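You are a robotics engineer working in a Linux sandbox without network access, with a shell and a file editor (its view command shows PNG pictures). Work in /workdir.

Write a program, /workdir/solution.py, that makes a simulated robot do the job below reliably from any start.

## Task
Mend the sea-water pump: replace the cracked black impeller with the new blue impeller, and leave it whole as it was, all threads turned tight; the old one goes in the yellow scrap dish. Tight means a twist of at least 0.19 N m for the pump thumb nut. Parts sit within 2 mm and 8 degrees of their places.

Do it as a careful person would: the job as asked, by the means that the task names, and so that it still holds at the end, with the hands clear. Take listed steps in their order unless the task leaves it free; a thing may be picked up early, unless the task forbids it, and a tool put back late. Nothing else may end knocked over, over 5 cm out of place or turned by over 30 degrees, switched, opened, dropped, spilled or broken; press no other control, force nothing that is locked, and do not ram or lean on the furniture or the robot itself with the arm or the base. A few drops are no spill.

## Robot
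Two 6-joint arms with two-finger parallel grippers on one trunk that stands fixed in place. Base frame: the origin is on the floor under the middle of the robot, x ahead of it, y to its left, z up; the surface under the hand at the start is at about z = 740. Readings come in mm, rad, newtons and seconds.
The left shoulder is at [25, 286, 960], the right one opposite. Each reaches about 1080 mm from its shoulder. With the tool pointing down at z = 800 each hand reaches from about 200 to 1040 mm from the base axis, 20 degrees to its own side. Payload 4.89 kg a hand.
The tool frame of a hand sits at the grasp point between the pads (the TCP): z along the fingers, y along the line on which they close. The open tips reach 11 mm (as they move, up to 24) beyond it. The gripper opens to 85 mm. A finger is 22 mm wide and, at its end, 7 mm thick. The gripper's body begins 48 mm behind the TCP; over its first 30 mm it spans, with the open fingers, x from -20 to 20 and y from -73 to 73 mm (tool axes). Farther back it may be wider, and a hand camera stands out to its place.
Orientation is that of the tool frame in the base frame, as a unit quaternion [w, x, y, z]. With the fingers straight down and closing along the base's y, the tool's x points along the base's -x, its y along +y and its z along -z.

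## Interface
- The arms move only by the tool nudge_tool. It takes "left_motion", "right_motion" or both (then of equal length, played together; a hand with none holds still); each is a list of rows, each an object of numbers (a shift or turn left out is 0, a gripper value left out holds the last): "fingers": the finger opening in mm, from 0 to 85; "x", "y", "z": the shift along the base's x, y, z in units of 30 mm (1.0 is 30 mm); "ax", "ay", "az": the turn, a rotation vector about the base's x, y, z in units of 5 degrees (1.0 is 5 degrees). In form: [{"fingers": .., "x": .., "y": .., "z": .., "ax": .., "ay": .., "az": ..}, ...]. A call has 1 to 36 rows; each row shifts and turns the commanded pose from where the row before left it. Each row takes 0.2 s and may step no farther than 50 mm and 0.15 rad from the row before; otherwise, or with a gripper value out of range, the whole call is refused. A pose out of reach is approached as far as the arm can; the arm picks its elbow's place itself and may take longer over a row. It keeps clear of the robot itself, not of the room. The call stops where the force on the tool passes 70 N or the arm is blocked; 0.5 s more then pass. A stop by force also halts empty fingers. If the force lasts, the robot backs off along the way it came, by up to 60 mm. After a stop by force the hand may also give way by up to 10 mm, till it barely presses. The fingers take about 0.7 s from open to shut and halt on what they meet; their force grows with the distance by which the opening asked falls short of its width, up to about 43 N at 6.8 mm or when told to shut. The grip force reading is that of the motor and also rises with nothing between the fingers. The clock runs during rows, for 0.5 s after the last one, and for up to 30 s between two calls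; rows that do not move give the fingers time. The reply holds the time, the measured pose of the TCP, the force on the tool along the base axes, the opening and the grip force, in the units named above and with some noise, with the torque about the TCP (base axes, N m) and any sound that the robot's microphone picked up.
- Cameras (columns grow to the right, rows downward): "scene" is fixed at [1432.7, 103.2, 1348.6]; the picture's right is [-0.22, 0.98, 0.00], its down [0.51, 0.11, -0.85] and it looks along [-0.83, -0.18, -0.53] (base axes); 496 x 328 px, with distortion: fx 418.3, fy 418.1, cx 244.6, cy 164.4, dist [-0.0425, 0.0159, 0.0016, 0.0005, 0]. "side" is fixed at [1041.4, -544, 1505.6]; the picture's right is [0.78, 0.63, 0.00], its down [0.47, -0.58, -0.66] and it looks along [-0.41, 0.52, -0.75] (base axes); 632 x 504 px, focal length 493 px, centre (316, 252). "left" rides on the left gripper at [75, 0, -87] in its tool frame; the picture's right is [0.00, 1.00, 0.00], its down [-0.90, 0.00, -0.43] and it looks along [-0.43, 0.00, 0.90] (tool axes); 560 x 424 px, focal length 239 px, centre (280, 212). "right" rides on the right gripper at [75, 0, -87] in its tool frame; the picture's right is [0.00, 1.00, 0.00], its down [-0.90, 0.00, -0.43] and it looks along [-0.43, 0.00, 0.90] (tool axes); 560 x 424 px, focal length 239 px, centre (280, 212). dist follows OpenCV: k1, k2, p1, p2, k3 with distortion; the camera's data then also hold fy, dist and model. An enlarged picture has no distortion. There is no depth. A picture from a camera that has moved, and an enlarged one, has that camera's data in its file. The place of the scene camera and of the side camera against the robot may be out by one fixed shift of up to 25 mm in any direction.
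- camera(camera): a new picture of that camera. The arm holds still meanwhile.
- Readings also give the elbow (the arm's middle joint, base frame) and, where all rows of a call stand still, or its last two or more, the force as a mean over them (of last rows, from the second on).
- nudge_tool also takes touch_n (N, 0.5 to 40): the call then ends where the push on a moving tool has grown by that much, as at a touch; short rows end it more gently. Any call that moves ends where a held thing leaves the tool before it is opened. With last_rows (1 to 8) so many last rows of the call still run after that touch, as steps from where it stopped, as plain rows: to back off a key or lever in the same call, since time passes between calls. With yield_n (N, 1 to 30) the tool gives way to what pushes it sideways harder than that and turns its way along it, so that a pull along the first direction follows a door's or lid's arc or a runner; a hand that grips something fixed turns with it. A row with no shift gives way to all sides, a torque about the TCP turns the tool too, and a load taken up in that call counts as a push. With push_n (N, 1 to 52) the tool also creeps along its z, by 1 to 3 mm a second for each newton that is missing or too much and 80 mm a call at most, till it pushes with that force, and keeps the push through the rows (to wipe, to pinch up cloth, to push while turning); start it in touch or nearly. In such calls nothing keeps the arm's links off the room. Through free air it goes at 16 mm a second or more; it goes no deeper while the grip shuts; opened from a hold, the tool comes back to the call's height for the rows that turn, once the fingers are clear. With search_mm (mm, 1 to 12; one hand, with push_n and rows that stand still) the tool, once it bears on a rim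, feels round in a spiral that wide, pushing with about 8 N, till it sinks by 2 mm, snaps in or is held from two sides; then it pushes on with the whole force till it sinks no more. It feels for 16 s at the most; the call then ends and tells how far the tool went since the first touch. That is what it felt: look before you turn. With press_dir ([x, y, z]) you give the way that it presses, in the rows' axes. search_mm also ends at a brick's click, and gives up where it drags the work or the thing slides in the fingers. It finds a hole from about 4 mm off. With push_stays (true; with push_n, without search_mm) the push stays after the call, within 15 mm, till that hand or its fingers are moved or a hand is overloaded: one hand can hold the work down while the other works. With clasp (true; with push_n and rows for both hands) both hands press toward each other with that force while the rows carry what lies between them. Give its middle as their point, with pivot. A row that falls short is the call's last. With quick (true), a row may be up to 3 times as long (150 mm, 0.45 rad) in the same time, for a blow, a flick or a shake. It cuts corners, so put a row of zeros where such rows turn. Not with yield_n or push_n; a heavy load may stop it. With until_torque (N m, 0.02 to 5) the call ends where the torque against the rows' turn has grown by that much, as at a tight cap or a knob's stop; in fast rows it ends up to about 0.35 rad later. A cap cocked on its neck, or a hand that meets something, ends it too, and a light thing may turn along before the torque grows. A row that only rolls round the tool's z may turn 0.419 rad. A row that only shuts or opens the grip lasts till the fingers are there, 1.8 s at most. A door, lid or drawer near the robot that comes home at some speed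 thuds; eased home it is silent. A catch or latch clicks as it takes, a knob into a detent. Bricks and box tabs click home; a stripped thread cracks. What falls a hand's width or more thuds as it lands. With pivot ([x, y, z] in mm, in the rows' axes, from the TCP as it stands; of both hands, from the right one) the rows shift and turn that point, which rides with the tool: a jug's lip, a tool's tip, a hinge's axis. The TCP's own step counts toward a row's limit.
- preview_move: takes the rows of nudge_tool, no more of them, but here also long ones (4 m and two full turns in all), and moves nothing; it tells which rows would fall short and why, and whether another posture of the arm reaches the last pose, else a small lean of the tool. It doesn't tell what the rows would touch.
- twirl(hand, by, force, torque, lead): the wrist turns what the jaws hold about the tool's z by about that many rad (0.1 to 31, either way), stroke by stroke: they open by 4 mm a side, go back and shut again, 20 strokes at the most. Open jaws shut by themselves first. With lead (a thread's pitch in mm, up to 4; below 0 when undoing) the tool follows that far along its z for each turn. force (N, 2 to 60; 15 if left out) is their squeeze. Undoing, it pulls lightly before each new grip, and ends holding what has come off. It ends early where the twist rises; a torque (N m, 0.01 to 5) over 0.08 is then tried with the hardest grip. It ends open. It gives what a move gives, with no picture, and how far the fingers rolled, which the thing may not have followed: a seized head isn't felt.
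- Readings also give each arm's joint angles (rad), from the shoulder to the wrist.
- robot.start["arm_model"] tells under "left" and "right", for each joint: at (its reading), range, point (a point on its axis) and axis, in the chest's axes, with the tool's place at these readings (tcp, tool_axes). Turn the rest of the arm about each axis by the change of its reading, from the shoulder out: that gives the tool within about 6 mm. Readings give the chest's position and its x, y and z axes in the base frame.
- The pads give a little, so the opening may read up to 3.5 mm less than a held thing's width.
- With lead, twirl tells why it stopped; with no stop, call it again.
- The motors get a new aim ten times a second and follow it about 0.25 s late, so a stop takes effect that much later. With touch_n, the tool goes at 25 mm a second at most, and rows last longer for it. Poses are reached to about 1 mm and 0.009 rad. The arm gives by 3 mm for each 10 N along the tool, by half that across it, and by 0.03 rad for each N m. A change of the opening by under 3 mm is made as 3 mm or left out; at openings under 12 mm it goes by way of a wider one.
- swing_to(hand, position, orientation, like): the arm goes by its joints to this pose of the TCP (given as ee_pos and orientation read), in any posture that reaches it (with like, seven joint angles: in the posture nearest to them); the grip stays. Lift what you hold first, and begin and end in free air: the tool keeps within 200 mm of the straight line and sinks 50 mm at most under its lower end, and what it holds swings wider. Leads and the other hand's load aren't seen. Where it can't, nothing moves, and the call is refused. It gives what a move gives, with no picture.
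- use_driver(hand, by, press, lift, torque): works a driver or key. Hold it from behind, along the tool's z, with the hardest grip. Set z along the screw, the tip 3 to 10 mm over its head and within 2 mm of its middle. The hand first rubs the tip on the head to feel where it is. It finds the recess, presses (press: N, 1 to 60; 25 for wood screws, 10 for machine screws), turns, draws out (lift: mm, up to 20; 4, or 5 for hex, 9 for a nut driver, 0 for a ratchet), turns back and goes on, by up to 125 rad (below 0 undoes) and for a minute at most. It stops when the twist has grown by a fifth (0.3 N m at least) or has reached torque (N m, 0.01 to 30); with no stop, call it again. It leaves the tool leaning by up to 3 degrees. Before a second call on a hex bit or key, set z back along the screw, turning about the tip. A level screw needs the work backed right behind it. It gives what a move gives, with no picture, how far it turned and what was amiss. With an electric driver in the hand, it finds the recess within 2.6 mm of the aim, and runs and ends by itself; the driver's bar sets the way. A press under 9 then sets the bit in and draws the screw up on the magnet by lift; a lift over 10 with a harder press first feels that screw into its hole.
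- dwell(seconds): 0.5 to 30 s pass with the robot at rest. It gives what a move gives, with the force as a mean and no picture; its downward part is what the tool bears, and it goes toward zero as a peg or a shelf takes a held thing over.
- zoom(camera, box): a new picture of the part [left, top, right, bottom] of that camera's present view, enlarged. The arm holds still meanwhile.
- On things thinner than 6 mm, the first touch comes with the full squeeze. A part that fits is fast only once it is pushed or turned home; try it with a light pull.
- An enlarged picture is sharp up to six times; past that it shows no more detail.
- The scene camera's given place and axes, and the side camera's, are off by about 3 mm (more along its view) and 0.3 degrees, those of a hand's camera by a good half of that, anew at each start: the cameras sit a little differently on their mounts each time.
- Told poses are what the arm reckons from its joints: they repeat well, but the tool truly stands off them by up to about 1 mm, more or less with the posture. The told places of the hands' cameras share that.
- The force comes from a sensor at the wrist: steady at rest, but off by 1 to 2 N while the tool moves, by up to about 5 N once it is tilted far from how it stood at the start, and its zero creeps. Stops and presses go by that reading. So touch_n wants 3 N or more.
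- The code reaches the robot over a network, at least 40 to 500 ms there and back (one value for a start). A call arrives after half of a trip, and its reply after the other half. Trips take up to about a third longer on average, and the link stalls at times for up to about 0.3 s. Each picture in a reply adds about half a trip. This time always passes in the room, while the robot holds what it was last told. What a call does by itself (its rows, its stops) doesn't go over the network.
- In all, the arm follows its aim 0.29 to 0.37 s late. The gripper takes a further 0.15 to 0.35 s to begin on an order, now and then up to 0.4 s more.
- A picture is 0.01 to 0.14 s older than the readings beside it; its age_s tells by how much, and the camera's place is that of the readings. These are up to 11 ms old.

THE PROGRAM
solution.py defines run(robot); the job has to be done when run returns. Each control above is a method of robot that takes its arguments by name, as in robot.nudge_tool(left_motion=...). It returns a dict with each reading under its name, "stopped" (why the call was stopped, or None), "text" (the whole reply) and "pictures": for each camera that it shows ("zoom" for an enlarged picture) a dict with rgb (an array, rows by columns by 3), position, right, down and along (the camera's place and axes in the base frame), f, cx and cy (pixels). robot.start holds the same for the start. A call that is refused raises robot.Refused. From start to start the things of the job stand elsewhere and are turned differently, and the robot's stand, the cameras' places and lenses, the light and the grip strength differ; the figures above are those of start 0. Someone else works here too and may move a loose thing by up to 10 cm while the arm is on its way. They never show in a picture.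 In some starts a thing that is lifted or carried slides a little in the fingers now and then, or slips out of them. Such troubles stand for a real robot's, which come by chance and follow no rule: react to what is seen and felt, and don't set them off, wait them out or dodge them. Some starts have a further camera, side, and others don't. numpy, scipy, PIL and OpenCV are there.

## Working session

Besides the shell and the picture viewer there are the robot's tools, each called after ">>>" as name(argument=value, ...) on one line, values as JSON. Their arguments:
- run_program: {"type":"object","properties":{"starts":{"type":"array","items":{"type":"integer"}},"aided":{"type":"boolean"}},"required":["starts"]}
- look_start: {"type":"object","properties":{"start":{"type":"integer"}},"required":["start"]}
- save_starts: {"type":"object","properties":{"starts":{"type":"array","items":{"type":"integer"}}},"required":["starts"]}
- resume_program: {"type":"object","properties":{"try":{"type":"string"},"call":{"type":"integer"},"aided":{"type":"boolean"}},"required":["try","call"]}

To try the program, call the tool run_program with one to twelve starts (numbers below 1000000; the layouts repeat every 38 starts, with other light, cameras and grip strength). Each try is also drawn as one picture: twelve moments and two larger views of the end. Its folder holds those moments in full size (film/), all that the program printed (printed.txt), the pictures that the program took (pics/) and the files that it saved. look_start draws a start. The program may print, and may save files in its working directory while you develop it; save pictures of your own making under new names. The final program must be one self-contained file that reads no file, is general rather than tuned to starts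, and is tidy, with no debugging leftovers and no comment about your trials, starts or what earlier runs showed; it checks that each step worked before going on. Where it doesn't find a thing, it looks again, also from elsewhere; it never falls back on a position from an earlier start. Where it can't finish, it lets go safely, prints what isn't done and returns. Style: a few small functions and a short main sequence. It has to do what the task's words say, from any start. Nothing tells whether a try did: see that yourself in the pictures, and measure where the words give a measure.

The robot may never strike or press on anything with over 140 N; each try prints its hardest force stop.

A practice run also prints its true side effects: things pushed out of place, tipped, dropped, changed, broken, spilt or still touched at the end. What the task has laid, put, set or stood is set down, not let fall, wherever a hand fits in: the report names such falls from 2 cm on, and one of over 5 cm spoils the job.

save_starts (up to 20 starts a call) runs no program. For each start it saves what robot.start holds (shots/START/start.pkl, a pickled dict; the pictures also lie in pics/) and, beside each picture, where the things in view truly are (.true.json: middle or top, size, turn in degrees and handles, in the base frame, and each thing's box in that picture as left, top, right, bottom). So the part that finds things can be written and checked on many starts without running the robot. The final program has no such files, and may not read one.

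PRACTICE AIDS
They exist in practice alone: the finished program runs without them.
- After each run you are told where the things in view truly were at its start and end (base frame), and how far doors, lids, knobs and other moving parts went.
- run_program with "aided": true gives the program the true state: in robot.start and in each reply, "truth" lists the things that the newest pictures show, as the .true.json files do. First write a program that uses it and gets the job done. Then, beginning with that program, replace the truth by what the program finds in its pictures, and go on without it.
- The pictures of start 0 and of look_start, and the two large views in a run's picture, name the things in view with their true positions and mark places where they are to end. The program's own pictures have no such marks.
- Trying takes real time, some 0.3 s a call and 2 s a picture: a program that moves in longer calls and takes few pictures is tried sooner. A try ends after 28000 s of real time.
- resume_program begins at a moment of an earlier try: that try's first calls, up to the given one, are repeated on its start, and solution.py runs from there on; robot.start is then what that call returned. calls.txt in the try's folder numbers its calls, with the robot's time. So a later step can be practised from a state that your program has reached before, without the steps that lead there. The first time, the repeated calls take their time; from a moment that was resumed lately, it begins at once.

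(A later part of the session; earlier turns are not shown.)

>>> resume_program(try="024_start20", call=185, aided=true)

```text
start 20: the program ran to its end; ended at 1010 s after 408 calls; force stops 0; side effects: none; picture: runs/043_start20/film.png
truly, at the start (base frame, mm): new blue impeller middle [647.0, 120.0, 760.0], turned 54.0 degrees; pump chamber middle [845.0, -4.0, 808.0], turned 180.0 degrees; pump cover middle [845.0, -4.0, 830.0], turned 180.0 degrees; pump thumb nut middle [845.0, -34.0, 833.0], turned 180.0 degrees; pump thumb nut middle [879.0, 24.0, 833.0], turned 180.0 degrees; pump thumb nut middle [811.0, 24.0, 833.0], turned 180.0 degrees; yellow scrap dish inside top [545.0, 10.0, 753.0], turned 180.0 degrees; pump leaflet middle [856.0, -267.0, 873.0], turned -179.0 degrees; yellow scrap dish middle [545.0, 10.0, 761.0], turned 180.0 degrees
truly, at the end (base frame, mm): new blue impeller middle [830.0, 7.0, 806.0], turned -8.0 degrees; pump chamber middle [830.0, -2.0, 808.0], turned -180.0 degrees; pump cover middle [735.0, 126.0, 758.0], turned -180.0 degrees; pump thumb nut middle [844.0, 170.0, 756.0], turned 146.0 degrees; pump thumb nut middle [802.0, 169.0, 756.0], turned 88.0 degrees; pump thumb nut middle [823.0, 133.0, 756.0], turned 104.0 degrees; cracked black impeller middle [545.0, 10.0, 764.0], turned 180.0 degrees; yellow scrap dish inside top [544.0, 10.0, 753.0], turned 180.0 degrees; pump pedestal middle [830.0, 7.0, 793.0], turned -180.0 degrees; pump kit board middle [844.0, 30.0, 744.0], turned 180.0 degrees; pump leaflet middle [856.0, -267.0, 873.0], turned -179.0 degrees; yellow scrap dish middle [544.0, 10.0, 761.0], turned 180.0 degrees
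put on new True
DROP pump chamber (-6, 3) 885 0 [823.  10.] [(824, 0, 850, -179, 0)]
RECOVERED 224 254 [(831, -2, 808, -180, 0)]
DROP pump chamber (-2, -2) 890 2 [827.   5.] [(828, -4, 845, -176, 11)]
RECOVERED 272 300 [(830, -2, 808, -179, 0)]
DROP pump chamber (3, 1) 890 0 [832.   9.] [(834, -3, 850, 179, 0)]
RECOVERED 318 348 [(831, -2, 808, -180, 0)]
DROP pump chamber (-1, 3) 880 4 [828.  10.] [(828, -4, 845, -176, 11)]
RECOVERED 366 394 [(830, -2, 808, -180, 0)]
DROP pump chamber (-100, 10) 890 0 [729.  17.] [(723, 2, 771, 168, 16)]
RECOVERED 412 434 [(830, -2, 808, -180, 0)]
DROP pump chamber (-15, 5) 890 0 [814.  12.] [(815, -1, 836, -178, 24)]
Trouble: the chamber is not in the fingers.
Trouble: the chamber is not to be found.
Trouble: the chamber has slid in the fingers.
RECOVERED 452 591 [(830, -2, 808, -180, 0)]
```

```bash
cd /workdir && cat build.sh && sh build.sh final && wc -l solution.py && diff solution.py final.py && echo same; ls
```

```text
cd /workdir; cat src/1_parts.py src/2_vision.py src/3_arm.py src/4_job.py > final.py
if [ "$1" = final ]; then cp final.py solution.py; else cat final.py src/9_dev.py $1 > solution.py; fi
python3 -m py_compile solution.py && wc -l final.py
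1017 final.py
1017 solution.py
same
__pycache__
a1.py
build.sh
d0.npy
dev.py
e.py
ed.py
final.py
g1.py
g10.py
g11.py
g12.py
g13.py
g14.py
g15.py
g2.py
g3.py
g4.py
g5.py
g6.py
g7.py
g8.py
g9.py
h1.py
h10.py
h11.py
h12.py
h13.py
h14.py
h2.py
h3.py
h4.py
h5.py
h5_0.pkl
h5_1.pkl
h6.py
h7.py
h8.py
h9.py
lg.sh
mont.py
pics
runs
shots
solution.py
src
src_v1
src_v2
src_v3
src_v4
src_v5
src_v6
start0
summ.py
v
vis0.py
vt.py
x.py
x1.py
x2.py
x3.py
x4.py
x5.py
x6.py
x7.py
x8.py
```

```bash
cd /workdir && sed -n 1,330p solution.py
```

```text
"""Replace the impeller of the sea-water pump.

One arm takes off the thumb nuts, the cover and the chamber, swaps the impeller
and builds the pump up again. Things are found by fitting their outlines to the
pictures of that arm's hand camera. Lengths are in mm and angles in degrees,
unless said otherwise; a pose is a 4 x 4 matrix in the base frame.
"""
from dataclasses import dataclass, replace
from itertools import chain

import cv2
import numpy as np
from scipy.optimize import least_squares
from scipy.spatial.transform import Rotation


class Trouble(Exception):
    """A step did not work."""


# ---------------------------------------------------------------- geometry

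def pose(x=0.0, y=0.0, z=0.0, yaw=0.0):
    return moved([x, y, z, 0, 0, yaw])


def moved(step):
    """The pose for a shift and a rotation vector."""
    out = np.eye(4)
    out[:3, :3] = Rotation.from_rotvec(step[3:], degrees=True).as_matrix()
    out[:3, 3] = step[:3]
    return out


def pitched(angle):
    return moved([0, 0, 0, 0, angle, 0])


def place(frame, points):
    return np.asarray(points) @ frame[:3, :3].T + frame[:3, 3]


def yaw_of(frame):
    return np.degrees(np.arctan2(frame[1, 0], frame[0, 0]))


def tilt_of(frame):
    return np.degrees(np.arccos(np.clip(frame[2, 2], -1, 1)))


def wrap(angle, period=360.0):
    return (angle + period / 2) % period - period / 2


def turned_like(at, yaw, period):
    """The pose turned by whole periods till it is nearest to this yaw."""
    return at @ pose(yaw=period * round(wrap(yaw - yaw_of(at)) / period))


def turned(at, period):
    """The pose at each of these turns round its z axis."""
    return [at @ pose(yaw=yaw) for yaw in range(0, 360, period)]


def upright(at, z):
    """The pose stood upright, at this height."""
    return pose(*at[:2, 3], z, yaw_of(at))


def apart(a, b):
    """The level distance between two poses."""
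    return np.linalg.norm(a[:2, 3] - b[:2, 3])


# ---------------------------------------------------------------- the parts
# An outline is an array of short pieces of edge, each given by its two ends.

def pieces(points):
    return np.stack([points[:-1], points[1:]], 1)


def arc(radius, z, x=0.0, span=(0, 360), step=0.8):
    a = np.radians(np.linspace(*span, max(2, int(np.radians(np.ptp(span)) * radius / step)) + 1))
    return pieces(np.c_[x + radius * np.cos(a), radius * np.sin(a), np.full(len(a), z)])


def line(start, end, step=0.8):
    return pieces(np.linspace(start, end, max(1, round(np.linalg.norm(np.subtract(end, start)) / step)) + 1))


def around(angles, *edges):
    """The edges, repeated at these angles round the z axis."""
    return np.vstack([place(pose(yaw=angle), np.vstack(edges)) for angle in angles])


@dataclass(eq=False)
class Part:
    """A kind of thing. Its origin is the middle of its foot."""
    name: str
    outline: np.ndarray
    face: float                 # the height of the face that shows most of the outline
    period: float               # the turn after which it looks the same
    radius: float
    colour: tuple               # a ring on that face, and the least and most share of blue on it
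    holds: list = None          # the hand's poses on it
    fingers: tuple = None       # the opening to go round it, the one asked to hold it, and its width
    plain: float = 0.4          # how much of the ring has to show the colour
    keyed: bool = False         # whether it has to go back turned just as it was
    soft: bool = False
    tumbles: tuple = ()         # how it looks when it has fallen over, and its pose then

    @property
    def turn(self):
        """The turn after which it fits the same."""
        return 360 if self.keyed else self.period


STUDS = (150, 270, 30)          # their directions from the pump's axis
STUD_CIRCLE = 39.0
NUT_HEAD = (0, 0, 10)           # the middle of a nut's knurled head
KNURL = around(range(0, 360, 15), line((12.36, -1.05, 0), (11.66, 0, 0), 0.6),
               line((11.66, 0, 0), (12.36, 1.05, 0), 0.6), arc(12.41, 0, span=(5.5, 9.5)))
NUT_TOP = np.vstack([arc(3.3, 15, step=0.3), KNURL + [0, 0, 15]])
NUT_FOOT = np.vstack([arc(3.3, 0.8, step=0.3), arc(7, 0.5, step=0.3), KNURL + [0, 0, 5.2]])
NUT_SIDE = np.vstack([
    arc(7, 0.5, span=(105, 255), step=0.6), arc(7, 5.1, span=(105, 255), step=0.6),
    around((90, 270), line((7, 0, 0.5), (7, 0, 4.5), 0.4)),
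    around(range(120, 241, 15), *(line((x, y, 6), (x, y, 14), 2) for x, y in ((12.36, -1), (11.66, 0), (12.36, 1))))])
COVER_TOP = np.vstack([
    arc(9, 18.85), arc(10.5, 17.35),
    around(STUDS, arc(8, 4.4, STUD_CIRCLE, (-100, 100)), arc(4.47, 5, STUD_CIRCLE), arc(3.4, 3.9, STUD_CIRCLE),
           arc(27.85, 5, span=(20, 100)))])
CHAMBER_TOP = np.vstack([
    arc(12.9, 25.4, step=1.2), arc(24.95, 25.9, step=2), arc(26.8, 25.9, step=1.2),
    around(STUDS, arc(8, 25.3, STUD_CIRCLE, (-100, 100)), arc(4.4, 26, STUD_CIRCLE), arc(3.4, 24.75, STUD_CIRCLE),
           arc(28.5, 25.2, span=(20, 100), step=2))])
VANES = np.vstack([
    arc(7.73, 22),
    around(range(0, 360, 60), arc(10.54, 22, span=(11, 49)), arc(2.2, 22, 19.88, (-120, 120), 0.6),
           line((11, -1.5, 22), (17.5, -1.5, 22)), line((11, 1.5, 22), (17.5, 1.5, 22)))])
PLATE_RIM = around((0, 180), line((94.5, -68, 12), (94.5, 68, 12), 3), line((93, 69.4, 12), (-93, 69.4, 12), 3))
DISH_RIM = around(range(0, 360, 90), *(line((x, -42, 25), (x, 42, 25), 2) for x in (52, 55)))
PUMP_BULK = np.vstack([arc(37, 16), arc(29, 77), arc(10.5, 91), around(STUDS, arc(8, 77, STUD_CIRCLE)),
                       around((0, 180), arc(9, 68, 46))])

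NUT = Part("thumb nut", NUT_TOP, face=15, period=15, radius=13, colour=(8, 0.25, 0.42),
           holds=turned(pose(z=27.5), 15), fingers=(35, 12, 24.4))
NUT.tumbles = [(replace(NUT, outline=place(rest, edges), face=face, period=period, plain=0.7), rest)
               for edges, rest, face, period in ((NUT_FOOT, pose(z=15) @ pitched(180), 12, 15),
                                                 (NUT_SIDE, pose(-10, 0, 12.4) @ pitched(90), 19, 360),
                                                 (NUT_TOP, pose(-6, 0, 4.5) @ pitched(37.5), 16, 360))]
COVER = Part("cover", COVER_TOP, face=5, period=120, radius=47, colour=(22, 0, 0.29),
             holds=turned(pose(z=33), 30), fingers=(33, 13, 20.8), keyed=True)
CHAMBER = Part("chamber", CHAMBER_TOP, face=26, period=120, radius=57, colour=(19, 0, 0.29),
               holds=[pose(0, -9.4, 24.5, yaw) for yaw in (0, 180)], fingers=(85, 60, 75.6), keyed=True)
OLD_IMPELLER = Part("old impeller", VANES, face=22, period=60, radius=22, colour=(9.1, 0, 0.42),
                    holds=turned(pose(z=28.5, yaw=90), 60), fingers=(52, 36, 44.1))
NEW_IMPELLER = Part("new impeller", VANES, face=22, period=60, radius=22, colour=(9.1, 0.42, 1),
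                    holds=turned(pose(z=28, yaw=90), 60), fingers=(52, 39, 44.1), soft=True)
PLATE = Part("pump", PLATE_RIM, face=12, period=180, radius=118, colour=(62, 0.39, 1))
DISH = Part("scrap dish", DISH_RIM, face=25, period=90, radius=75, colour=(30, 0, 0.23))

# ---------------------------------------------------------------- vision

class View:
    """A picture of a hand camera, with the camera's corrected pose."""

    def __init__(self, picture, mount):
        self.rgb = picture["rgb"].astype(np.float32)
        self.f = picture["f"]
        self.centre = np.array([picture["cx"], picture["cy"]]) - 0.5
        self.told = np.eye(4)
        self.told[:3] = np.column_stack([picture[k] for k in ("right", "down", "along", "position")])
        self.camera = self.told @ mount
        self.slopes, self.grain = slopes(self.rgb)

    def project(self, points, camera=None):
        camera = self.camera if camera is None else camera
        seen = (points - camera[:3, 3]) @ camera[:3, :3]
        return self.centre + self.f * seen[..., :2] / np.maximum(seen[..., 2:], 1)

    def top_view(self, centre, z, half, pixel):
        """The level square round centre as seen from above (rows: y, columns: x), and its points."""
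        steps = np.arange(-half, half + pixel / 2, pixel)
        points = np.stack(np.broadcast_arrays(centre[0] + steps, centre[1] + steps[:, None], z), -1)
        shrink = pixel * self.f / np.linalg.norm(self.camera[:3, 3] - [*centre[:2], z])
        smooth = cv2.GaussianBlur(self.rgb, (0, 0), 0.4 * shrink) if shrink > 1 else self.rgb
        return sample(smooth, self.project(points), np.nan), points


def sample(image, pixels, outside=0.0):
    return cv2.remap(image, pixels.astype(np.float32), None, cv2.INTER_LINEAR, borderValue=(outside,) * 4)


def slopes(rgb):
    """The colour gradients along columns and rows, and the size of those that are only grain."""
    smooth = cv2.GaussianBlur(np.sqrt(rgb + 10), (0, 0), 1.0)
    gx, gy = (cv2.Sobel(smooth, cv2.CV_32F, dx, 1 - dx, scale=1 / 8) for dx in (1, 0))
    grain = np.nanpercentile(np.sqrt((gx ** 2 + gy ** 2).sum(-1)), 30)
    return (np.nan_to_num(gx), np.nan_to_num(gy)), max(grain, 0.01)


def candidates(view, part, z, centre, radius, count):
    """The poses, with the foot at z and within radius of centre, where the part's outline matches best."""
    pixel = max(part.radius / 60, min(radius / 100, part.radius / 14), 0.4)
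    ray = view.camera[:3, 3] - [*centre, z + part.face]
    yaws = np.arange(0, part.period, np.degrees(2 * pixel / part.radius))
    outlines = np.array([place(pose(z=-part.face, yaw=yaw), part.outline) for yaw in yaws])
    outlines = (outlines[..., :2] - outlines[..., 2:] * ray[:2] / ray[2]) / pixel       # as they show on the face
    half = int(np.abs(outlines).max()) + 2
    top, points = view.top_view(centre, z + part.face, radius + half * pixel, pixel)
    if np.isnan(top).mean() > 0.98:
        return []
    (gx, gy), grain = slopes(top)
    power = (gx ** 2 + gy ** 2).sum(-1) + (4 * grain) ** 2
    directions = np.dstack([(gy ** 2 - gx ** 2).sum(-1) / power, -2 * (gx * gy).sum(-1) / power])
    scores = []
    for outline in outlines:
        columns, rows = np.round(outline.mean(1)).astype(int).T + half
        twice = 2 * np.angle((outline[:, 1] - outline[:, 0]) @ [1, 1j])
        stencil = np.zeros((2 * half + 1, 2 * half + 1, 2), np.float32)
        np.add.at(stencil, (rows, columns), np.c_[np.cos(twice), np.sin(twice)])
        scores.append(cv2.matchTemplate(directions, stencil, cv2.TM_CCORR))
    best, turn = np.max(scores, 0), yaws[np.argmax(scores, 0)]
    points = points[half:-half, half:-half]
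    found = []
    for _ in range(count):
        peak = np.unravel_index(best.argmax(), best.shape)
        found.append(pose(*points[peak][:2], z, turn[peak]))
        best[np.linalg.norm(points - points[peak], axis=-1) < max(3 * pixel + 1, radius / 10)] = -np.inf
    return found


def edges_near(view, part, at, reach):
    """For each piece of the outline: its normal in the picture, the nearest edge along it, and that edge's weight."""
    ends = view.project(place(at, part.outline))
    pixels, along = ends.mean(1), ends[:, 1] - ends[:, 0]
    along /= np.linalg.norm(along, axis=1, keepdims=True) + 1e-9
    normal = along[:, ::-1] * [1, -1]
    steps = np.arange(-np.ceil(2 * reach) - 1, np.ceil(2 * reach) + 2) / 2
    gx, gy = (sample(g, pixels[:, None] + steps[:, None] * normal[:, None]) for g in view.slopes)
    across, lengthwise = (np.linalg.norm(gx * d[:, :1, None] + gy * d[:, 1:, None], axis=-1) for d in (normal, along))
    before, here, after = across[:, :-2], across[:, 1:-1], across[:, 2:]
    clear = np.maximum(here - 1.5 * lengthwise[:, 1:-1], 0) * (here >= before) * (here > after)
    weight = clear ** 2 / (clear ** 2 + (2.5 * view.grain) ** 2)
    peak = np.arange(len(pixels)), (clear * np.exp(-(steps[1:-1] / reach) ** 2)).argmax(1)
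    shift = (before - after)[peak] / np.minimum((before - 2 * here + after)[peak], -1e-9) / 4
    return normal, pixels + (steps[1:-1][peak[1]] + np.clip(shift, -0.3, 0.3))[:, None] * normal, weight[peak]


def fit(view, part, guess, spread):
    """Move the guess till the outline lies on the picture's edges; gives the pose and the share that does.

    spread tells how far the guess may be off in each of its shifts and turns; 0 holds one fixed.
    """
    def pixels(step):
        return view.project(place(guess @ moved(step), middles))

    middles = part.outline.mean(1)
    per_mm = view.f / np.linalg.norm(guess[:3, 3] - view.camera[:3, 3])
    step, prior = np.zeros(6), np.diag(1 / np.maximum(spread, 1e-4) ** 2)
    for reach in (max(1.5, part.radius / 25), max(1.1, part.radius / 50), 1.1, 0.8, 0.6, 0.4, 0.4):
        reach = max(reach * per_mm, 1 + reach)
        normal, edge, weight = edges_near(view, part, guess @ moved(step), reach)
        here = pixels(step)
        rates = np.column_stack([((pixels(step + 0.01 * unit) - here) * normal).sum(1) / 0.01 for unit in np.eye(6)])
        start, gap = step, ((edge - here) * normal).sum(1)
        for _ in range(6):
            miss = gap - rates @ (step - start)
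            trust = weight * 100 / len(gap) / (miss ** 2 + (0.3 * reach) ** 2)
            step = step + np.linalg.solve(rates.T * trust @ rates + prior, rates.T @ (trust * miss) - prior @ step)
    at = guess @ moved(step)
    _, edge, weight = edges_near(view, part, at, reach)
    return at, float(np.mean(weight * (np.linalg.norm(edge - pixels(step), axis=1) < 0.6 * reach)))


def blue_share(rgb):
    return rgb[..., 2] / (rgb.sum(-1) + 1)


def has_colour(view, part, at):
    ring, least, most = part.colour
    shares = blue_share(sample(view.rgb, view.project(place(at, arc(ring, part.face)[:, 0]))[None], np.nan))
    return np.mean((shares >= least) & (shares <= most)) > part.plain


LEVEL = (3, 3, 0, 0, 0, 5)
UPRIGHT = (3, 3, 3, 0, 0, 5)
ROLLED = (3, 3, 0, 8, 0, 5)
GRIPPED = (2, 2, 1, 1.5, 1.5, 3)
ASKEW = (3, 3, 6, 10, 10, 5)
LEANS = [pose(yaw=way) @ pitched(tilt) @ pose(yaw=-way) for tilt in (15, 30, 48) for way in range(0, 360, 45)]
NUDGES = [moved(angle * axis) for angle in (-8, -4, 4, 8) for axis in np.eye(6)[3:]]


def ranked(view, part, guesses, spread):
    """The fits from these guesses that have the part's colour, the best first."""
    fits = [fit(view, part, guess, spread) for guess in guesses]
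    return sorted((found for found in fits if has_colour(view, part, found[0])), key=lambda found: -found[1])


def match(view, part, levels, centre, radius, spread=LEVEL):
    """The best fit of the part, standing at one of the levels near centre, and the share of it that shows."""
    guesses = [guess for z in levels for guess in candidates(view, part, z, centre, radius, 4)]
    return (ranked(view, part, guesses, spread) + [(None, 0.0)])[0]


def match_loose(view, part, levels, near, radius):
    """As match, for a part near this pose that may also have fallen over or lean on something."""
    looks, centre = [(part, np.eye(4)), *part.tumbles], near[:2, 3]
    fits = [(*match(view, look, levels, centre, radius, LEVEL if look is part else ROLLED), rest)
            for look, rest in looks]
    for look, rest in looks[:2] if max(found[1] for found in fits) < 0.6 else []:
        raised = candidates(view, look, np.mean(levels) + 6, centre, radius, 3)
        guesses = [near] + [at @ pose(z=look.face) @ lean @ pose(z=-look.face) for at in raised for lean in LEANS]
        for _ in range(4):
            leaning = ranked(view, look, guesses, ASKEW)[:2]
            fits += [(at, share - 0.1, rest) for at, share in leaning]
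            guesses = [at @ nudge for at, _ in leaning for nudge in NUDGES]
    at, share, rest = max(fits, key=lambda found: found[1])
    return at if at is None else at @ rest, share

# ---------------------------------------------------------------- the arm

FLIP = pitched(180)                     # from the tool's frame to the hand's, whose z points up
WRIST_RANGE = 160                       # either way
WRIST_OFFSET = 133                      # of the hand from the plane of its arm, inwards
WRIST = np.array([0, 0, 242])           # in the hand's frame
PADS = np.array([0, 0, -18])            # where they press, in the hand's frame
LEAN = 18                               # how far the hand may lean towards its camera
```

```bash
cd /workdir && sed -n 330,680p solution.py
```

```text
LEAN = 18                               # how far the hand may lean towards its camera
FINEST = np.array([1.15] * 3 + [0.52] * 3)      # the smallest shifts and turns that the arm makes


def roll(angle, step=23.5):
    """Rows that turn the hand about its axis; above 0 is the way that undoes a nut."""
    count = int(np.ceil(abs(angle) / step))
    return [{"az": float(angle / count / 5)} for _ in range(count)]


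def gap(start, end):
    """The shift and the rotation vector from one pose to another, in the base's axes."""
    turn = Rotation.from_matrix(end[:3, :3] @ start[:3, :3].T)
    return np.r_[end[:3, 3] - start[:3, 3], turn.as_rotvec(degrees=True)]


def shifted(at, step):
    """The pose after a shift and a turn on the spot, in the base's axes."""
    out = moved(step) @ at
    out[:3, 3] = at[:3, 3] + step[:3]
    return out


def clearance(hand, opening, points):
    """How far the nearest of the points is from the gripper, which widens upwards."""
    x, y, z = place(np.linalg.inv(hand), points).T
    half_x = np.interp(z, (10, 20, 70, 75), (11, 20, 20, 100))
    half_y = np.interp(z, (12, 20, 60), (8 + opening / 2, 25 + opening / 2, 63 + opening / 8))
    return np.max([abs(x) - half_x, abs(y) - half_y, -23 - z], 0).min()


def righting(held):
    """The lean of the hand that brings what it holds nearest to upright."""
    return pitched(np.clip(np.degrees(np.arctan2(-held[0, 2], held[2, 2])), -LEAN, 65))


class Arm:
    """One arm, used with the fingers pointing down."""
    KEYS = ("x", "y", "z", "ax", "ay", "az")
    UNITS = np.array([30, 30, 30, 5, 5, 5])

    def __init__(self, robot, side):
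        self.robot, self.side = robot, side
        self.reply = dict(robot.start)
        self.base = np.array(robot.start["arm_model"][side]["point"][0][:2])
        self.aim = self.hand            # the commanded pose
        self.dropped = False            # whether what it held has slipped out
        self.bumps = []                 # where the finger tips were when they met something
        self.mount = np.eye(4)          # the correction to the camera's told pose
        self.whole = View(robot.start["pictures"][side], self.mount)
        self.camera = np.linalg.inv(self.hand) @ self.whole.told

    def read(self, name):
        return self.reply[f"{self.side}_{name}"]

    @property
    def hand(self):
        tool = pose(*self.read("ee_pos"))
        tool[:3, :3] = Rotation.from_quat(np.roll(self.read("orientation"), -1)).as_matrix()
        return tool @ FLIP

    def distance(self, points):
        return np.linalg.norm(np.asarray(points)[..., :2] - self.base, axis=-1)

    def heading(self, at):
        """The hand's yaw at this place with the wrist in the middle of its range."""
        x, y = at[:2, 3] - self.base
        return np.degrees(np.arctan2(y, x) + np.sign(self.base[1]) * np.arcsin(WRIST_OFFSET / np.hypot(x, y)))

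    def wrist(self, at):
        return wrap(yaw_of(at) - self.heading(at))

    def play(self, rows, **options):
        """Run the rows; tells whether a touch or a twist that the options ask for stopped them."""
        self.reply.update(self.robot.nudge_tool(**{f"{self.side}_motion": rows}, **options))
        stop = self.reply["stopped"] or ""
        for row in rows:
            self.aim = shifted(self.aim, self.UNITS * [row.get(key, 0) for key in self.KEYS])
        if stop or "out of reach" in self.reply["text"]:
            self.aim = self.hand
        if "left the tool" in stop:
            self.dropped = True
            raise Trouble("a part slipped out of the fingers")
        if stop and not options or "blocked" in stop:
            raise Trouble("the hand met something on its way")
        return bool(stop)

    def move(self, target, step=45, fingers=None, **options):
        """Go straight to the target, in rows of about this step; a large turn is made first, on the spot."""
        turn = self.heading(target) + self.wrist(target) - self.heading(self.aim) - self.wrist(self.aim)
        rows = roll(turn if abs(turn) > 45 else 0)
        way = gap(self.aim @ pose(yaw=turn if rows else 0), target)
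        count = min(int(max(np.linalg.norm(way[:3]) / step, np.linalg.norm(way[3:]) / 8)) + 1, 36 - len(rows))
        rows += [dict(zip(self.KEYS, (way / self.UNITS / count).tolist()))] * count
        if fingers is not None:
            rows[0] = {**rows[0], "fingers": fingers}
        return self.play(rows, **options)

    def creep(self, target):
        """Go slowly to a target close to things, without touching any."""
        if self.move(target, 5, touch_n=6):
            self.bumps += [place(self.hand, [0, side * (self.read("width") / 2 + 4), -23]) for side in (-1, 1)]
            raise Trouble("something is in the way of the fingers")

    def trim(self, target):
        """Take note of what the hand is off a target that it went to, so that later moves make up for it."""
        self.aim = shifted(target, np.round(gap(target, self.hand) / FINEST / 1.1) * FINEST)

    def shove(self, target):
        """Go slowly to a target at this height against a drag, making up for what the arm gives; then ease off."""
        for _ in range(3):
            self.move(pose(*(target - self.hand)[:2, 3]) @ self.aim, 3)
        self.move(pose(*(self.hand - self.aim)[:2, 3]) @ self.aim, 3)

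    def rise(self, z, step=45, **options):
        """Go straight up to this height, if the hand is lower."""
        return self.aim[2, 3] < z - 2 and self.move(upright(self.aim, z), step, **options)

    def grip(self, opening):
        self.play([{"fingers": opening}])
        self.dropped = False

    def holds(self, part):
        """Whether the fingers press on something that may be the part, which gives if it is soft."""
        _, asked, width = part.fingers
        return asked + (-3 if part.soft else 2) < self.read("width") < width + 5 and self.read("grasp_force") > 0.4

    def look(self, at=None, radius=0.0):
        """A picture of the hand's camera, enlarged to the circle of this radius round a point if one is given."""
        if at is None:
            self.reply.update(self.robot.camera(camera=self.side))
            return View(self.reply["pictures"][self.side], self.mount)
        pixels = self.whole.project(arc(radius, 0)[:, 0] + at, self.hand @ self.camera)
        size = np.array(self.whole.rgb.shape[1::-1])
        half = size / 2 * np.clip((np.ptp(pixels, axis=0) / size).max(), 1 / 6, 0.95)
        middle = np.clip((pixels.max(0) + pixels.min(0)) / 2, half, size - half)
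        self.reply.update(self.robot.zoom(camera=self.side, box=np.r_[middle - half, middle + half].round(1).tolist()))
        return View(self.reply["pictures"]["zoom"], self.mount)


# ---------------------------------------------------------------- the job

TABLE, MAT, DISH_FLOOR, PLATE_TOP, STUD_TOP = 740.0, 749.0, 753.0, 761.0, 837.0
ON_TOP = 785.0          # what lies higher than this lies on the pump
CLEAR = 890.0           # the hand's height at which what it holds clears the pump
REACH = 896.0           # from the arm's base, at that height
NUT_TURNS = 6.2         # from the start of the thread to the seat, at 1 mm a turn
TWIST = 0.3             # N m; the nuts are turned this tight
SEEN = 0.4              # the share of an outline that has to show
LOOKOUTS = ((-130, 30, 1030), (-290, 0, 1030), (-130, 70, 920), (-130, 0, 920), (-40, 90, 920),
            (-260, 70, 920), (-260, 0, 920), (-20, 0, 960), (-130, 30, 1130))    # x and y are from the pump


@dataclass(eq=False)
class Item:
    """One loose part of the pump."""
    part: Part
    seat: np.ndarray            # its place, in the pump's frame
    entry: float                # how far over that it first meets the studs or the shaft
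    aside: tuple                # where, from the pump, it is best laid down
    on_pump: bool = True
    at: np.ndarray = None       # where it last lay
    spot: np.ndarray = None     # where there is room for it
    held: np.ndarray = None     # its pose in the hand

    def hand_for(self, goal, lift=0.0):
        """The upright pose of the hand that holds the item this far over the goal."""
        hand = pose(yaw=yaw_of(goal) - yaw_of(self.held))
        return pose(*goal[:3, 3] + [0, 0, lift] - place(hand, self.held[:3, 3])) @ hand


class Job:
    """The steps of the repair, and what is known of the things."""

    def __init__(self, robot):
        self.arms = [Arm(robot, "right"), Arm(robot, "left")]
        self.pump = None        # its pose: on the mat, under its axis
        self.home = None        # where it stood, if it had to be pulled closer
        self.dish = None
        self.load = None        # the item that is being carried
        self.nuts = [Item(NUT, pose(yaw=angle) @ pose(STUD_CIRCLE, 0, 77, -angle), 11, (-30, 129)) for angle in STUDS]
        self.cover = Item(COVER, pose(z=72), 16, (-270, 130))
        self.chamber = Item(CHAMBER, pose(z=46), 42, (-170, 20))
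        self.old = Item(OLD_IMPELLER, pose(z=46), 22, (-130, 90))
        self.new = Item(NEW_IMPELLER, pose(z=46), 22, (-130, 90), on_pump=False)
        self.items = self.nuts + [self.cover, self.chamber, self.old, self.new]

    # ------------------------------------------------------------ getting about

    def travel(self, target, fingers=85, step=45):
        """Go to the target, crossing at a height that clears the pump; empty fingers open on the way."""
        arm, fingers = self.arm, None if self.load else fingers
        if apart(arm.aim, target) > 3:
            arm.rise(CLEAR, step)
            if target[2, 3] < CLEAR:
                arm.move(upright(target, CLEAR), step, fingers)
        arm.move(target, step, fingers)

    @staticmethod
    def stand_aside(arm):
        arm.rise(1100)
        arm.move(pose(420, arm.base[1] * 1.15, 1100))

    # ------------------------------------------------------------ finding things

    def levels(self, part, near):
        """The heights at which the part may stand near this pose."""
        if part is PLATE:
            return [MAT]
        if near[2, 3] > ON_TOP:
            return next([MAT + item.seat[2, 3], STUD_TOP] for item in self.items if item.part is part)
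        x, y, _ = place(np.linalg.inv(self.pump), near[:3, 3])
        off_plate, off_mat = max(abs(x) - 95, abs(y) - 70), max(abs(x) - 420, abs(y - 25) - 165)
        beside = {MAT: max(off_mat, -off_plate), PLATE_TOP: off_plate, TABLE: -off_mat}
        return [z for z in beside if beside[z] < 10]

    def sightings(self, part, last):
        """Look round from one place after another, and give each pose where the part may be, once."""
        x, y = (750, -40) if self.pump is None else self.pump[:2, 3]
        known = [item.at for item in self.items if item.part is part and not item.on_pump and item.at is not None]
        for dx, dy, z in LOOKOUTS:
            self.travel(pose(x + dx, y + dy, z))
            view = self.arm.look()
            regions = [] if last is None else [(last[:2, 3], 110)]
            for centre, radius in regions + [(view.camera[:2, 3] + [0.2 * (z - MAT), 0], z - MAT - 20)]:
                for at, share in ranked(view, part, candidates(view, part, MAT, centre, radius, 8), LEVEL):
                    fresh, clear_of_leaflet = all(apart(at, other) > 18 for other in known), at[1, 3] > y - 135
                    if fresh and clear_of_leaflet and share > (0.52 if part is PLATE else 0.22):
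                        known.append(at)
                        yield at

    def see(self, part, near, levels, radius, spread):
        """The part's pose in an enlarged picture from where the hand is, or None."""
        view = self.arm.look(place(near, [0, 0, part.face]), part.radius + min(radius, 10))
        if spread is ASKEW:
            at, share = match_loose(view, part, levels, near, radius)
        else:
            at, share = match(view, part, levels, near[:2, 3], radius, spread)
        return at if share > SEEN else None

    def find(self, part, last, *likely):
        """The pose of a part: where it last was, near another likely pose, or wherever it is now."""
        for guess in chain([] if last is None else [last], likely, self.sightings(part, last)):
            for _ in range(3):
                self.travel(pose(*guess[:2, 3] + [20, 0], CLEAR), step=30 if self.load else 45)
                at = self.see(part, guess, self.levels(part, guess), 20, ASKEW if part.holds else LEVEL)
                if at is None:
                    break
                if apart(at, guess) < 4:
                    return turned_like(at, 0 if last is None else yaw_of(last), part.period)
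                guess = at
        raise Trouble(f"the {part.name} is not to be found")

    def find_pump(self):
        self.pump = self.find(PLATE, self.pump)

    def lift_off_seat(self, item):
        """How far over its seat the item is, if it is on its studs or shaft; else None."""
        if item.on_pump:
            self.find_pump()
            seat = self.pump @ item.seat
            at = self.see(item.part, seat, [seat[2, 3], seat[2, 3] + 6], 6, UPRIGHT)
            if at is not None and apart(at, seat) < 3 and at[2, 3] > seat[2, 3] - 2:
                return at[2, 3] - seat[2, 3]
        return None

    def seated(self, item):
        lift = self.lift_off_seat(item)
        return lift is not None and lift < 2

    def free_mat(self):
        """A map of where the mat round the pump is free, and its points, 3 mm apart."""
        self.travel(pose(*self.pump[:2, 3] + [-170, 30], 1030))
        top, points = self.arm.look().top_view(self.pump[:2, 3], MAT, 360, 3)
        away = np.linalg.norm(points - self.pump[:3, 3], axis=-1)
        mat = np.nanmedian(top[(away > 120) & (away < 140)], axis=0)
        free = (np.abs(blue_share(top) - blue_share(mat)) < 0.05) & (top.sum(-1) > 0.4 * mat.sum())
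        return cv2.medianBlur(free.astype(np.uint8), 3), points

    def free_spot(self, item):
        """A spot on the mat for the item, away from the leaflet, that leaves room for the larger ones to come."""
        free, points = self.free_mat()
        to_nuts = np.min([np.linalg.norm(points - nut.at[:3, 3], axis=-1) for nut in self.nuts
                          if nut.at is not None and not nut.on_pump] + [np.full(free.shape, np.inf)], axis=0)
        free[to_nuts < NUT.radius] = 0      # they are as grey as the mat
        offset = (points - self.pump[:3, 3])[..., :2]
        barred = (self.arm.distance(points) > REACH - 20) | (np.linalg.norm(offset, axis=-1) < 120)
        larger = [other for other in (self.chamber, self.cover)
                  if other.spot is None and other.part.radius > item.part.radius]
        for each in larger + [item]:
            room = 3 * cv2.distanceTransform(free, cv2.DIST_L2, 5) - each.part.radius
            bother = np.linalg.norm(offset - each.aside, axis=-1) + 10 * np.maximum(16 - room, 0)
            bother += 10 * np.maximum(-20 - offset[..., 1], 0) + 1e6 * (barred | (room < 5))
            if each.part is NUT:        # it bounces if it slips
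                bother += 2 * abs(offset[..., 1] - each.aside[1]) + 4 * np.maximum(70 - to_nuts, 0)
            best = np.unravel_index(bother.argmin(), room.shape)
            free[np.linalg.norm(points - points[best], axis=-1) < each.part.radius + 8] = 0
        if bother[best] > 1e6:
            raise Trouble(f"there is no room to lay down the {item.part.name}")
        return pose(*points[best], yaw_of(self.pump))

    # ------------------------------------------------------------ setting up

    def choose_arm(self):
        """Find the pump, take the nearer arm, and put the other out of the way."""
        self.stand_aside(self.arms[1])
        self.pump = next(self.sightings(PLATE, None), None)
        if self.pump is None:
            raise Trouble("the pump is not to be found")
        self.pump = turned_like(self.pump, 0, 180)
        self.arms.sort(key=lambda arm: arm.distance(self.pump[:3, 3]))
        if self.arms[0] is not self.arm:
            self.stand_aside(self.arm)

    def see_nuts(self):
        """A picture of the closed pump, and the pixels of the middles of its nuts' tops."""
        view = self.arm.look(place(self.pump, [0, 0, 92]), 62)
        for pump in (self.pump, self.pump @ pose(yaw=180)):
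            seats = [pump @ nut.seat for nut in self.nuts]
            found = [match(view, NUT, [seat[2, 3]], seat[:2, 3], 12, UPRIGHT) for seat in seats]
            if min(share for _, share in found) > SEEN:
                self.pump = pump
                return view, view.project(np.array([place(at, [0, 0, NUT.face]) for at, _ in found]))
        raise Trouble("the thumb nuts are not to be seen")

    def calibrate(self):
        """Work out how the camera sits on the hand, from pictures of the nuts with the wrist turned three ways."""
        self.find_pump()
        sights = []
        for yaw in (100, -100, 0):
            self.travel(pose(*self.pump[:2, 3], CLEAR, yaw))
            sights.append(self.see_nuts())
        tops = np.array([place(nut.seat, [0, 0, NUT.face]) for nut in self.nuts])

        def misses(values):
            nuts = place(self.pump @ pose(*values[6:8], 0, values[8]), tops)
            pixels = [view.project(nuts, view.told @ moved(values[:6])) - seen for view, seen in sights]
            return np.r_[np.ravel(pixels) / 0.4, values[:6] / [2, 2, 2, 0.2, 0.2, 0.2]]

        best = least_squares(misses, np.zeros(9))
        if np.abs(best.fun).max() > 8:
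            raise Trouble("the pictures of the pump do not agree")
        self.arm.mount = moved(best.x[:6])

    def excess(self):
        """How much closer along x the pump has to be for the hand to reach all its nuts."""
        self.find_pump()
        beyond = max(self.arm.distance((self.pump @ nut.seat)[:3, 3]) for nut in self.nuts) - REACH
        return beyond * self.arm.distance(self.pump[:3, 3]) / (self.pump[0, 3] - self.arm.base[0])
```

```bash
cd /workdir && sed -n 680,1020p solution.py
```

```text
        return beyond * self.arm.distance(self.pump[:3, 3]) / (self.pump[0, 3] - self.arm.base[0])

    def pull_within_reach(self):
        """Slide the pump a little closer if it is too far, holding it across its nearest nut and its knob."""
        arm, excess = self.arm, self.excess()
        if excess < 4:
            return
        self.home = self.pump if self.home is None else self.home
        angle = min(STUDS, key=lambda stud: np.cos(np.radians(stud + yaw_of(self.pump))))
        hold = turned_like(self.pump @ pose(yaw=angle) @ pose(20.4, 0, 100, 90), 0, 180)
        self.travel(upright(hold, CLEAR), 70)
        arm.creep(hold)
        arm.grip(50)
        arm.shove(pose(-excess) @ hold)
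        arm.grip(70)
        self.pump = pose(-excess) @ self.pump
        if self.excess() > 6:
            raise Trouble("the pump does not come closer")

    # ------------------------------------------------------------ handling parts

    def obstacles(self, item):
        """Points on the things that the hand has to keep clear of when it takes the item."""
        things = [(other.part.outline, other.at) for other in self.items if other is not item and not other.on_pump]
        things += [(PLATE_RIM, self.pump), (DISH_RIM, self.dish)]
        if item.part is NUT or not item.on_pump:
            things += [(PUMP_BULK, self.pump)]
            things += [(NUT_TOP, self.pump @ nut.seat) for nut in self.nuts if nut is not item]
        return np.vstack([place(at, edges[:, 0]) for edges, at in things if at is not None] + self.arm.bumps)

    def best_hold(self, item, at):
        """The hold on the item that leaves the hand room, and from which a fallen nut can be stood up."""
        part, arm, obstacles = item.part, self.arm, self.obstacles(item)
        holds = [at @ hold for hold in part.holds]
        holds += [pose(*place(hold, PADS), yaw_of(hold)) @ pose(*-PADS) for hold in holds]      # with the hand upright
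        if part is NUT:
            depth = 17.5 if tilt_of(at) < 120 else 21.5
            holds = [head @ pitched(lean) @ pose(-lean / 6, 0, depth)
                     for head in turned(pose(*place(at, NUT_HEAD)), 5) for lean in (0, -LEAN, LEAN)]

        def bother(hold):
            held = np.linalg.inv(hold) @ at
            return (np.interp(clearance(hold, part.fingers[0], obstacles), (-30, 0, 3, 12), (150, 25, 2, 0))
                    + max(arm.distance(place(hold, WRIST)) - REACH - 10, 0)
                    + tilt_of(righting(held) @ held) / 4 + tilt_of(hold) / 6 + abs(yaw_of(hold)) / 100)

        return min((hold for hold in holds if abs(arm.wrist(hold)) < 168), key=bother)

    def grasp(self, item, at):
        """Close the fingers on the item where it lies."""
        part, arm, hold = item.part, self.arm, self.best_hold(item, at)
        above = hold @ pose(z=30)
        self.travel(upright(above, CLEAR), part.fingers[0])
        arm.creep(above)
        arm.trim(above)
        if not item.on_pump and tilt_of(at) < 0.1:
            now = self.see(part, at, [at[2, 3]], 4, LEVEL)
            if now is None or apart(now, at) > 2:
                raise Trouble(f"the {part.name} has moved")
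        arm.creep(hold)
        arm.grip(part.fingers[1])
        at = turned_like(at, yaw_of(hold) - yaw_of(part.holds[0]), part.turn)
        item.held = np.linalg.inv(arm.hand) @ at
        item.held[1, 3] = (np.linalg.inv(hold) @ at)[1, 3]      # the fingers centre it

    def pick_up(self, item):
        """Find the item, on the pump or off it, take it and lift it clear."""
        part, lift = item.part, self.lift_off_seat(item)
        seat = self.pump @ item.seat
        if lift is None:
            likely = [seat] if item.on_pump or item.held is not None else []
            at = item.at = self.find(part, item.at, *likely)
            item.on_pump = at[2, 3] > ON_TOP
        else:
            at = pose(z=lift) @ seat
        if part is NUT and apart(at, seat) < 3 and tilt_of(at) < 5:
            self.unscrew(item, at[2, 3] - seat[2, 3])
        else:
            self.grasp(item, at)
        if not self.arm.holds(part):
            raise Trouble(f"the {part.name} is not in the fingers")
        self.load = item
        self.lift_clear()
        if tilt_of(item.held) > 10:
            raise Trouble(f"the {part.name} is not upright in the fingers")

    def lift_clear(self):
        """Lift the load: gently, as long as it may be on the studs or the shaft."""
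        arm, item = self.arm, self.load
        if item.on_pump and arm.rise(min(arm.aim[2, 3] + item.entry + 3, CLEAR), 5, touch_n=30):
            self.load = None
            raise Trouble(f"the {item.part.name} sticks")
        arm.rise(CLEAR, 25)
        item.on_pump = False

    def lower(self, goal, depth, force):
        """Lower the load onto the goal, or by depth below it, till it bears; gives how far over the goal it is."""
        self.arm.move(self.load.hand_for(goal, -depth), 2, touch_n=force)
        return self.arm.hand[2, 3] - self.load.hand_for(goal)[2, 3]

    def feel_in(self, goal):
        """Let the load feel its way onto its studs; gives how far over the goal it ends."""
        self.arm.play([{}], push_n=8, search_mm=3)
        self.arm.aim = self.arm.hand
        return self.arm.hand[2, 3] - self.load.hand_for(goal)[2, 3]

    def release(self):
        """Open the fingers and take them away upwards."""
        self.arm.grip(self.load.part.fingers[0])
        self.load = None
        self.arm.rise(CLEAR, 20)

    def set_down(self, goal):
        """Stand the load on a level."""
        arm, item = self.arm, self.load
        goal = turned_like(goal, yaw_of(self.best_hold(item, goal) @ item.held), item.part.turn)
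        self.travel(item.hand_for(goal, 35), step=30)
        if arm.move(item.hand_for(goal, 10), 5, touch_n=5):
            item.spot = None
            raise Trouble(f"something is in the way of the {item.part.name}")
        self.lower(goal, 0 if item.part.soft else 10, 4)
        item.at = goal
        self.release()

    def stand_up(self, goal):
        """Lay down a nut that is held askew, leaning the hand sideways to stand it up as far as that goes."""
        arm, item, lean = self.arm, self.load, righting(self.load.held)
        goal = pose(*goal[:3, 3], arm.heading(goal) + (105 if lean[0, 2] > 0 else -75))
        hand = goal @ lean @ pose(*-place(item.held, NUT_HEAD))
        self.travel(pose(z=90) @ goal, step=30)
        arm.move(pose(z=40) @ hand)
        arm.move(pose(z=5) @ hand, 2, touch_n=4)
        item.at = upright(hand @ item.held, goal[2, 3])
        self.release()

    def lay_aside(self):
        item = self.load
        if item.spot is None:
            item.spot = self.free_spot(item)
        (self.stand_up if tilt_of(item.held) > 10 else self.set_down)(item.spot)

    def free_hand(self):
        """Begin afresh: lay down what the hand holds, or note where it lost it, and lift the hand clear."""
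        arm, item = self.arm, self.load
        if item and arm.dropped:
            item.at = upright(arm.hand @ item.held, MAT)
            item.on_pump = apart(item.at, self.pump) < 80
            self.release()
        elif item:
            self.lift_clear()
            self.lay_aside()
        elif arm.aim[2, 3] < CLEAR - 2:
            arm.grip(min(arm.read("width") + 8, 85))
            arm.rise(CLEAR, 20)

    def check_hold(self):
        """Measure how the load sits in the fingers."""
        item, hand = self.load, self.arm.hand
        part, guess = item.part, hand @ item.held
        if part.soft:
            squash = (self.arm.read("width") - 0.4) / part.fingers[2]
            part = replace(part, outline=part.outline * [squash, 1, 1], period=180)
        at = self.see(part, guess, [guess[2, 3]], 4, GRIPPED)
        if at is None or apart(at, guess) > 3 or abs(at[2, 3] - guess[2, 3]) > 1.8 or tilt_of(at) > 3:
            raise Trouble(f"the {part.name} has slid in the fingers")
        if part.soft:       # the size at which it shows tells little of its distance
            ray = place(guess, [0, 0, part.face]) - (hand @ self.arm.camera)[:3, 3]
            at[:3, 3] -= ray * (at - guess)[2, 3] / ray[2]
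        item.held = np.linalg.inv(hand) @ turned_like(at, yaw_of(guess), part.period)

    def install(self):
        """Put the load on its studs or shaft."""
        arm, item, part = self.arm, self.load, self.load.part
        self.find_pump()
        seat = turned_like(self.pump @ item.seat, arm.heading(self.pump) + yaw_of(item.held), part.turn)
        self.travel(item.hand_for(seat, item.entry + 12), step=20)
        self.check_hold()
        for lift in (item.entry + 7, item.entry + 3):
            arm.move(item.hand_for(seat, lift))
            arm.trim(item.hand_for(seat, lift))
        item.on_pump = True
        goal = pose(z=NUT_TURNS - 1) @ seat if part is NUT else seat
        left = self.lower(goal, 0 if part.soft else 3, 4)
        if left > 2.5 and part.soft:
            left = self.lower(goal, 0, 15) - item.entry / 3     # it sinks the rest of the way when it is let go
        elif left > 2.5:
            left = self.feel_in(goal)
        if left > 2.5:
            raise Trouble(f"the {part.name} does not go on")
        if part is NUT:
            self.screw_on(seat)
        else:
            self.release()

    # ------------------------------------------------------------ the nuts

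    def over_nut(self, seat, wrist):
        """The hand's pose on a nut at which the turning fingers clear the knob."""
        at = pose(*seat[:2, 3], seat[2, 3] + 33)
        return at @ pose(yaw=self.arm.heading(at) + wrist)

    def go_round_nut(self, hold):
        self.travel(pose(z=20) @ hold, 31)
        self.arm.trim(pose(z=20) @ hold)
        self.arm.creep(hold)

    def unscrew(self, nut, lift):
        """Turn the nut off, pulling lightly, and end with it in the fingers."""
        arm, seat = self.arm, self.pump @ nut.seat
        hold = self.over_nut(seat, -WRIST_RANGE)
        self.go_round_nut(hold)
        for stroke in range(11):
            unloaded = arm.read("ft_force")[2]
            arm.play([{"fingers": NUT.fingers[1]}, {"z": 0.08}] + roll(2 * WRIST_RANGE))
            if not arm.holds(NUT):
                break
            if stroke >= NUT_TURNS - lift - 1.5 and arm.read("ft_force")[2] > unloaded - 2.5:
                nut.held = np.linalg.inv(arm.hand) @ upright(arm.hand, seat[2, 3] + NUT_TURNS + 1)
                if not arm.rise(hold[2, 3] + 8, 1.5, touch_n=5):
                    return
                arm.move(pose(z=2.4) @ self.over_nut(seat, WRIST_RANGE), 3)
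            arm.play([{"fingers": 31}, {"z": -0.08}] + roll(-2 * WRIST_RANGE))
        raise Trouble("the thumb nut does not come off")

    def screw_on(self, seat):
        """Run the nut that is held on its stud down to its seat, with a light grip."""
        arm = self.arm
        turned = arm.wrist(arm.aim) + WRIST_RANGE
        arm.play([{"z": -0.03}] + roll(-turned) + [{"fingers": 31}])
        self.load = None
        while turned < 360 * (NUT_TURNS + 1):
            arm.move(self.over_nut(seat, WRIST_RANGE))
            resists = arm.play([{"fingers": 22}] + roll(-2 * WRIST_RANGE), until_torque=0.13)
            arm.grip(31)
            turned += max(WRIST_RANGE - arm.wrist(arm.aim), 90)
            if resists and turned > 360 * (NUT_TURNS - 0.8):
                break
        arm.rise(CLEAR, 20)

    def twist_nut(self, hold):
        """Turn a nut with the hardest grip, a little at a time; tells whether it twice bore the twist wanted."""
        arm, reached = self.arm, 0
        arm.move(hold)
        unloaded = arm.read("ft_torque")[2]
        arm.grip(0)
        for _ in range(17):
            if reached < 2 and arm.holds(NUT):
                arm.play(roll(-4))
                reached += arm.read("ft_torque")[2] - unloaded > TWIST
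        arm.grip(31)
        return reached == 2

    # ------------------------------------------------------------ the steps

    def take_off(self, item):
        item.spot = self.free_spot(item)
        self.pick_up(item)
        self.lay_aside()
        item.at = self.find(item.part, item.at)

    def in_dish(self, item):
        self.dish = self.find(DISH, self.dish)
        if item.on_pump:
            return False
        floor = pose(z=DISH_FLOOR - MAT) @ self.dish
        view = self.arm.look(floor[:3, 3], DISH.radius)
        return match(view, item.part, [floor[2, 3]], floor[:2, 3], 32)[1] > SEEN

    def scrap(self, item):
        if not self.in_dish(item):
            self.pick_up(item)
            self.dish = self.find(DISH, self.dish)
            self.set_down(pose(z=DISH_FLOOR - MAT) @ self.dish)
            if not self.in_dish(item):
                raise Trouble(f"the {item.part.name} is not in the dish")

    def put_on(self, item):
        if not self.seated(item):
            self.pick_up(item)
            self.install()
            if not self.seated(item):
                raise Trouble(f"the {item.part.name} is not on its seat")

    def tighten(self, nut):
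        self.find_pump()
        seat = self.pump @ nut.seat
        across = yaw_of(self.pump) + np.degrees(np.arctan2(nut.seat[1, 3], nut.seat[0, 3]))
        hold = turned_like(pose(*seat[:2, 3], seat[2, 3] + 29, across), self.arm.heading(seat), 180) @ pose(yaw=35)
        self.go_round_nut(hold)
        if not any(self.twist_nut(hold) for _ in range(6)) or not self.seated(nut):
            raise Trouble("the thumb nut is not tight")

    def put_pump_back(self):
        """Push the pump back if it was pulled closer, with the open fingers against the edge of its plate."""
        if self.home is None:
            return
        self.find_pump()
        if self.home[0, 3] - self.pump[0, 3] > 5:
            start, end = self.pump @ pose(-114, 0, 15), self.home @ pose(-106, 0, 15)
            self.travel(pose(z=30) @ start)
            self.arm.creep(start)
            self.arm.shove(end)
            self.pump = self.home
            self.find_pump()
        if apart(self.pump, self.home) > 10:
            raise Trouble("the pump is not back in its place")

    def withdraw(self):
        self.travel(pose(*self.arm.aim[:2, 3] - [200, 0], 1030))

    def attempt(self, step, *items):
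        """Do a step, beginning it afresh where it goes wrong; tells whether it got done."""
        for _ in range(10):
            try:
                self.free_hand()
                step(*items)
                return True
            except (Trouble, self.arm.robot.Refused) as trouble:
                print(f"Trouble: {trouble}.")
        return False


def run(robot):
    job = Job(robot)
    casing = job.nuts + [job.cover, job.chamber]
    steps = [("find the pump", job.choose_arm),
             ("measure the pump", job.calibrate),
             ("bring the pump within reach", job.pull_within_reach),
             *((f"take off the {item.part.name}", job.take_off, item) for item in casing),
             ("scrap the old impeller", job.scrap, job.old),
             *((f"put on the {item.part.name}", job.put_on, item) for item in [job.new] + casing[::-1]),
             *(("tighten the thumb nut", job.tighten, nut) for nut in job.nuts),
             ("put the pump back", job.put_pump_back),
             ("see that the old impeller is in the dish", job.scrap, job.old)]
    while steps and job.attempt(*steps[0][1:]):
        del steps[0]
    job.attempt(job.withdraw)
    print("Not done: " + ", ".join(step[0] for step in steps) + "." if steps else "The pump is mended.")
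```

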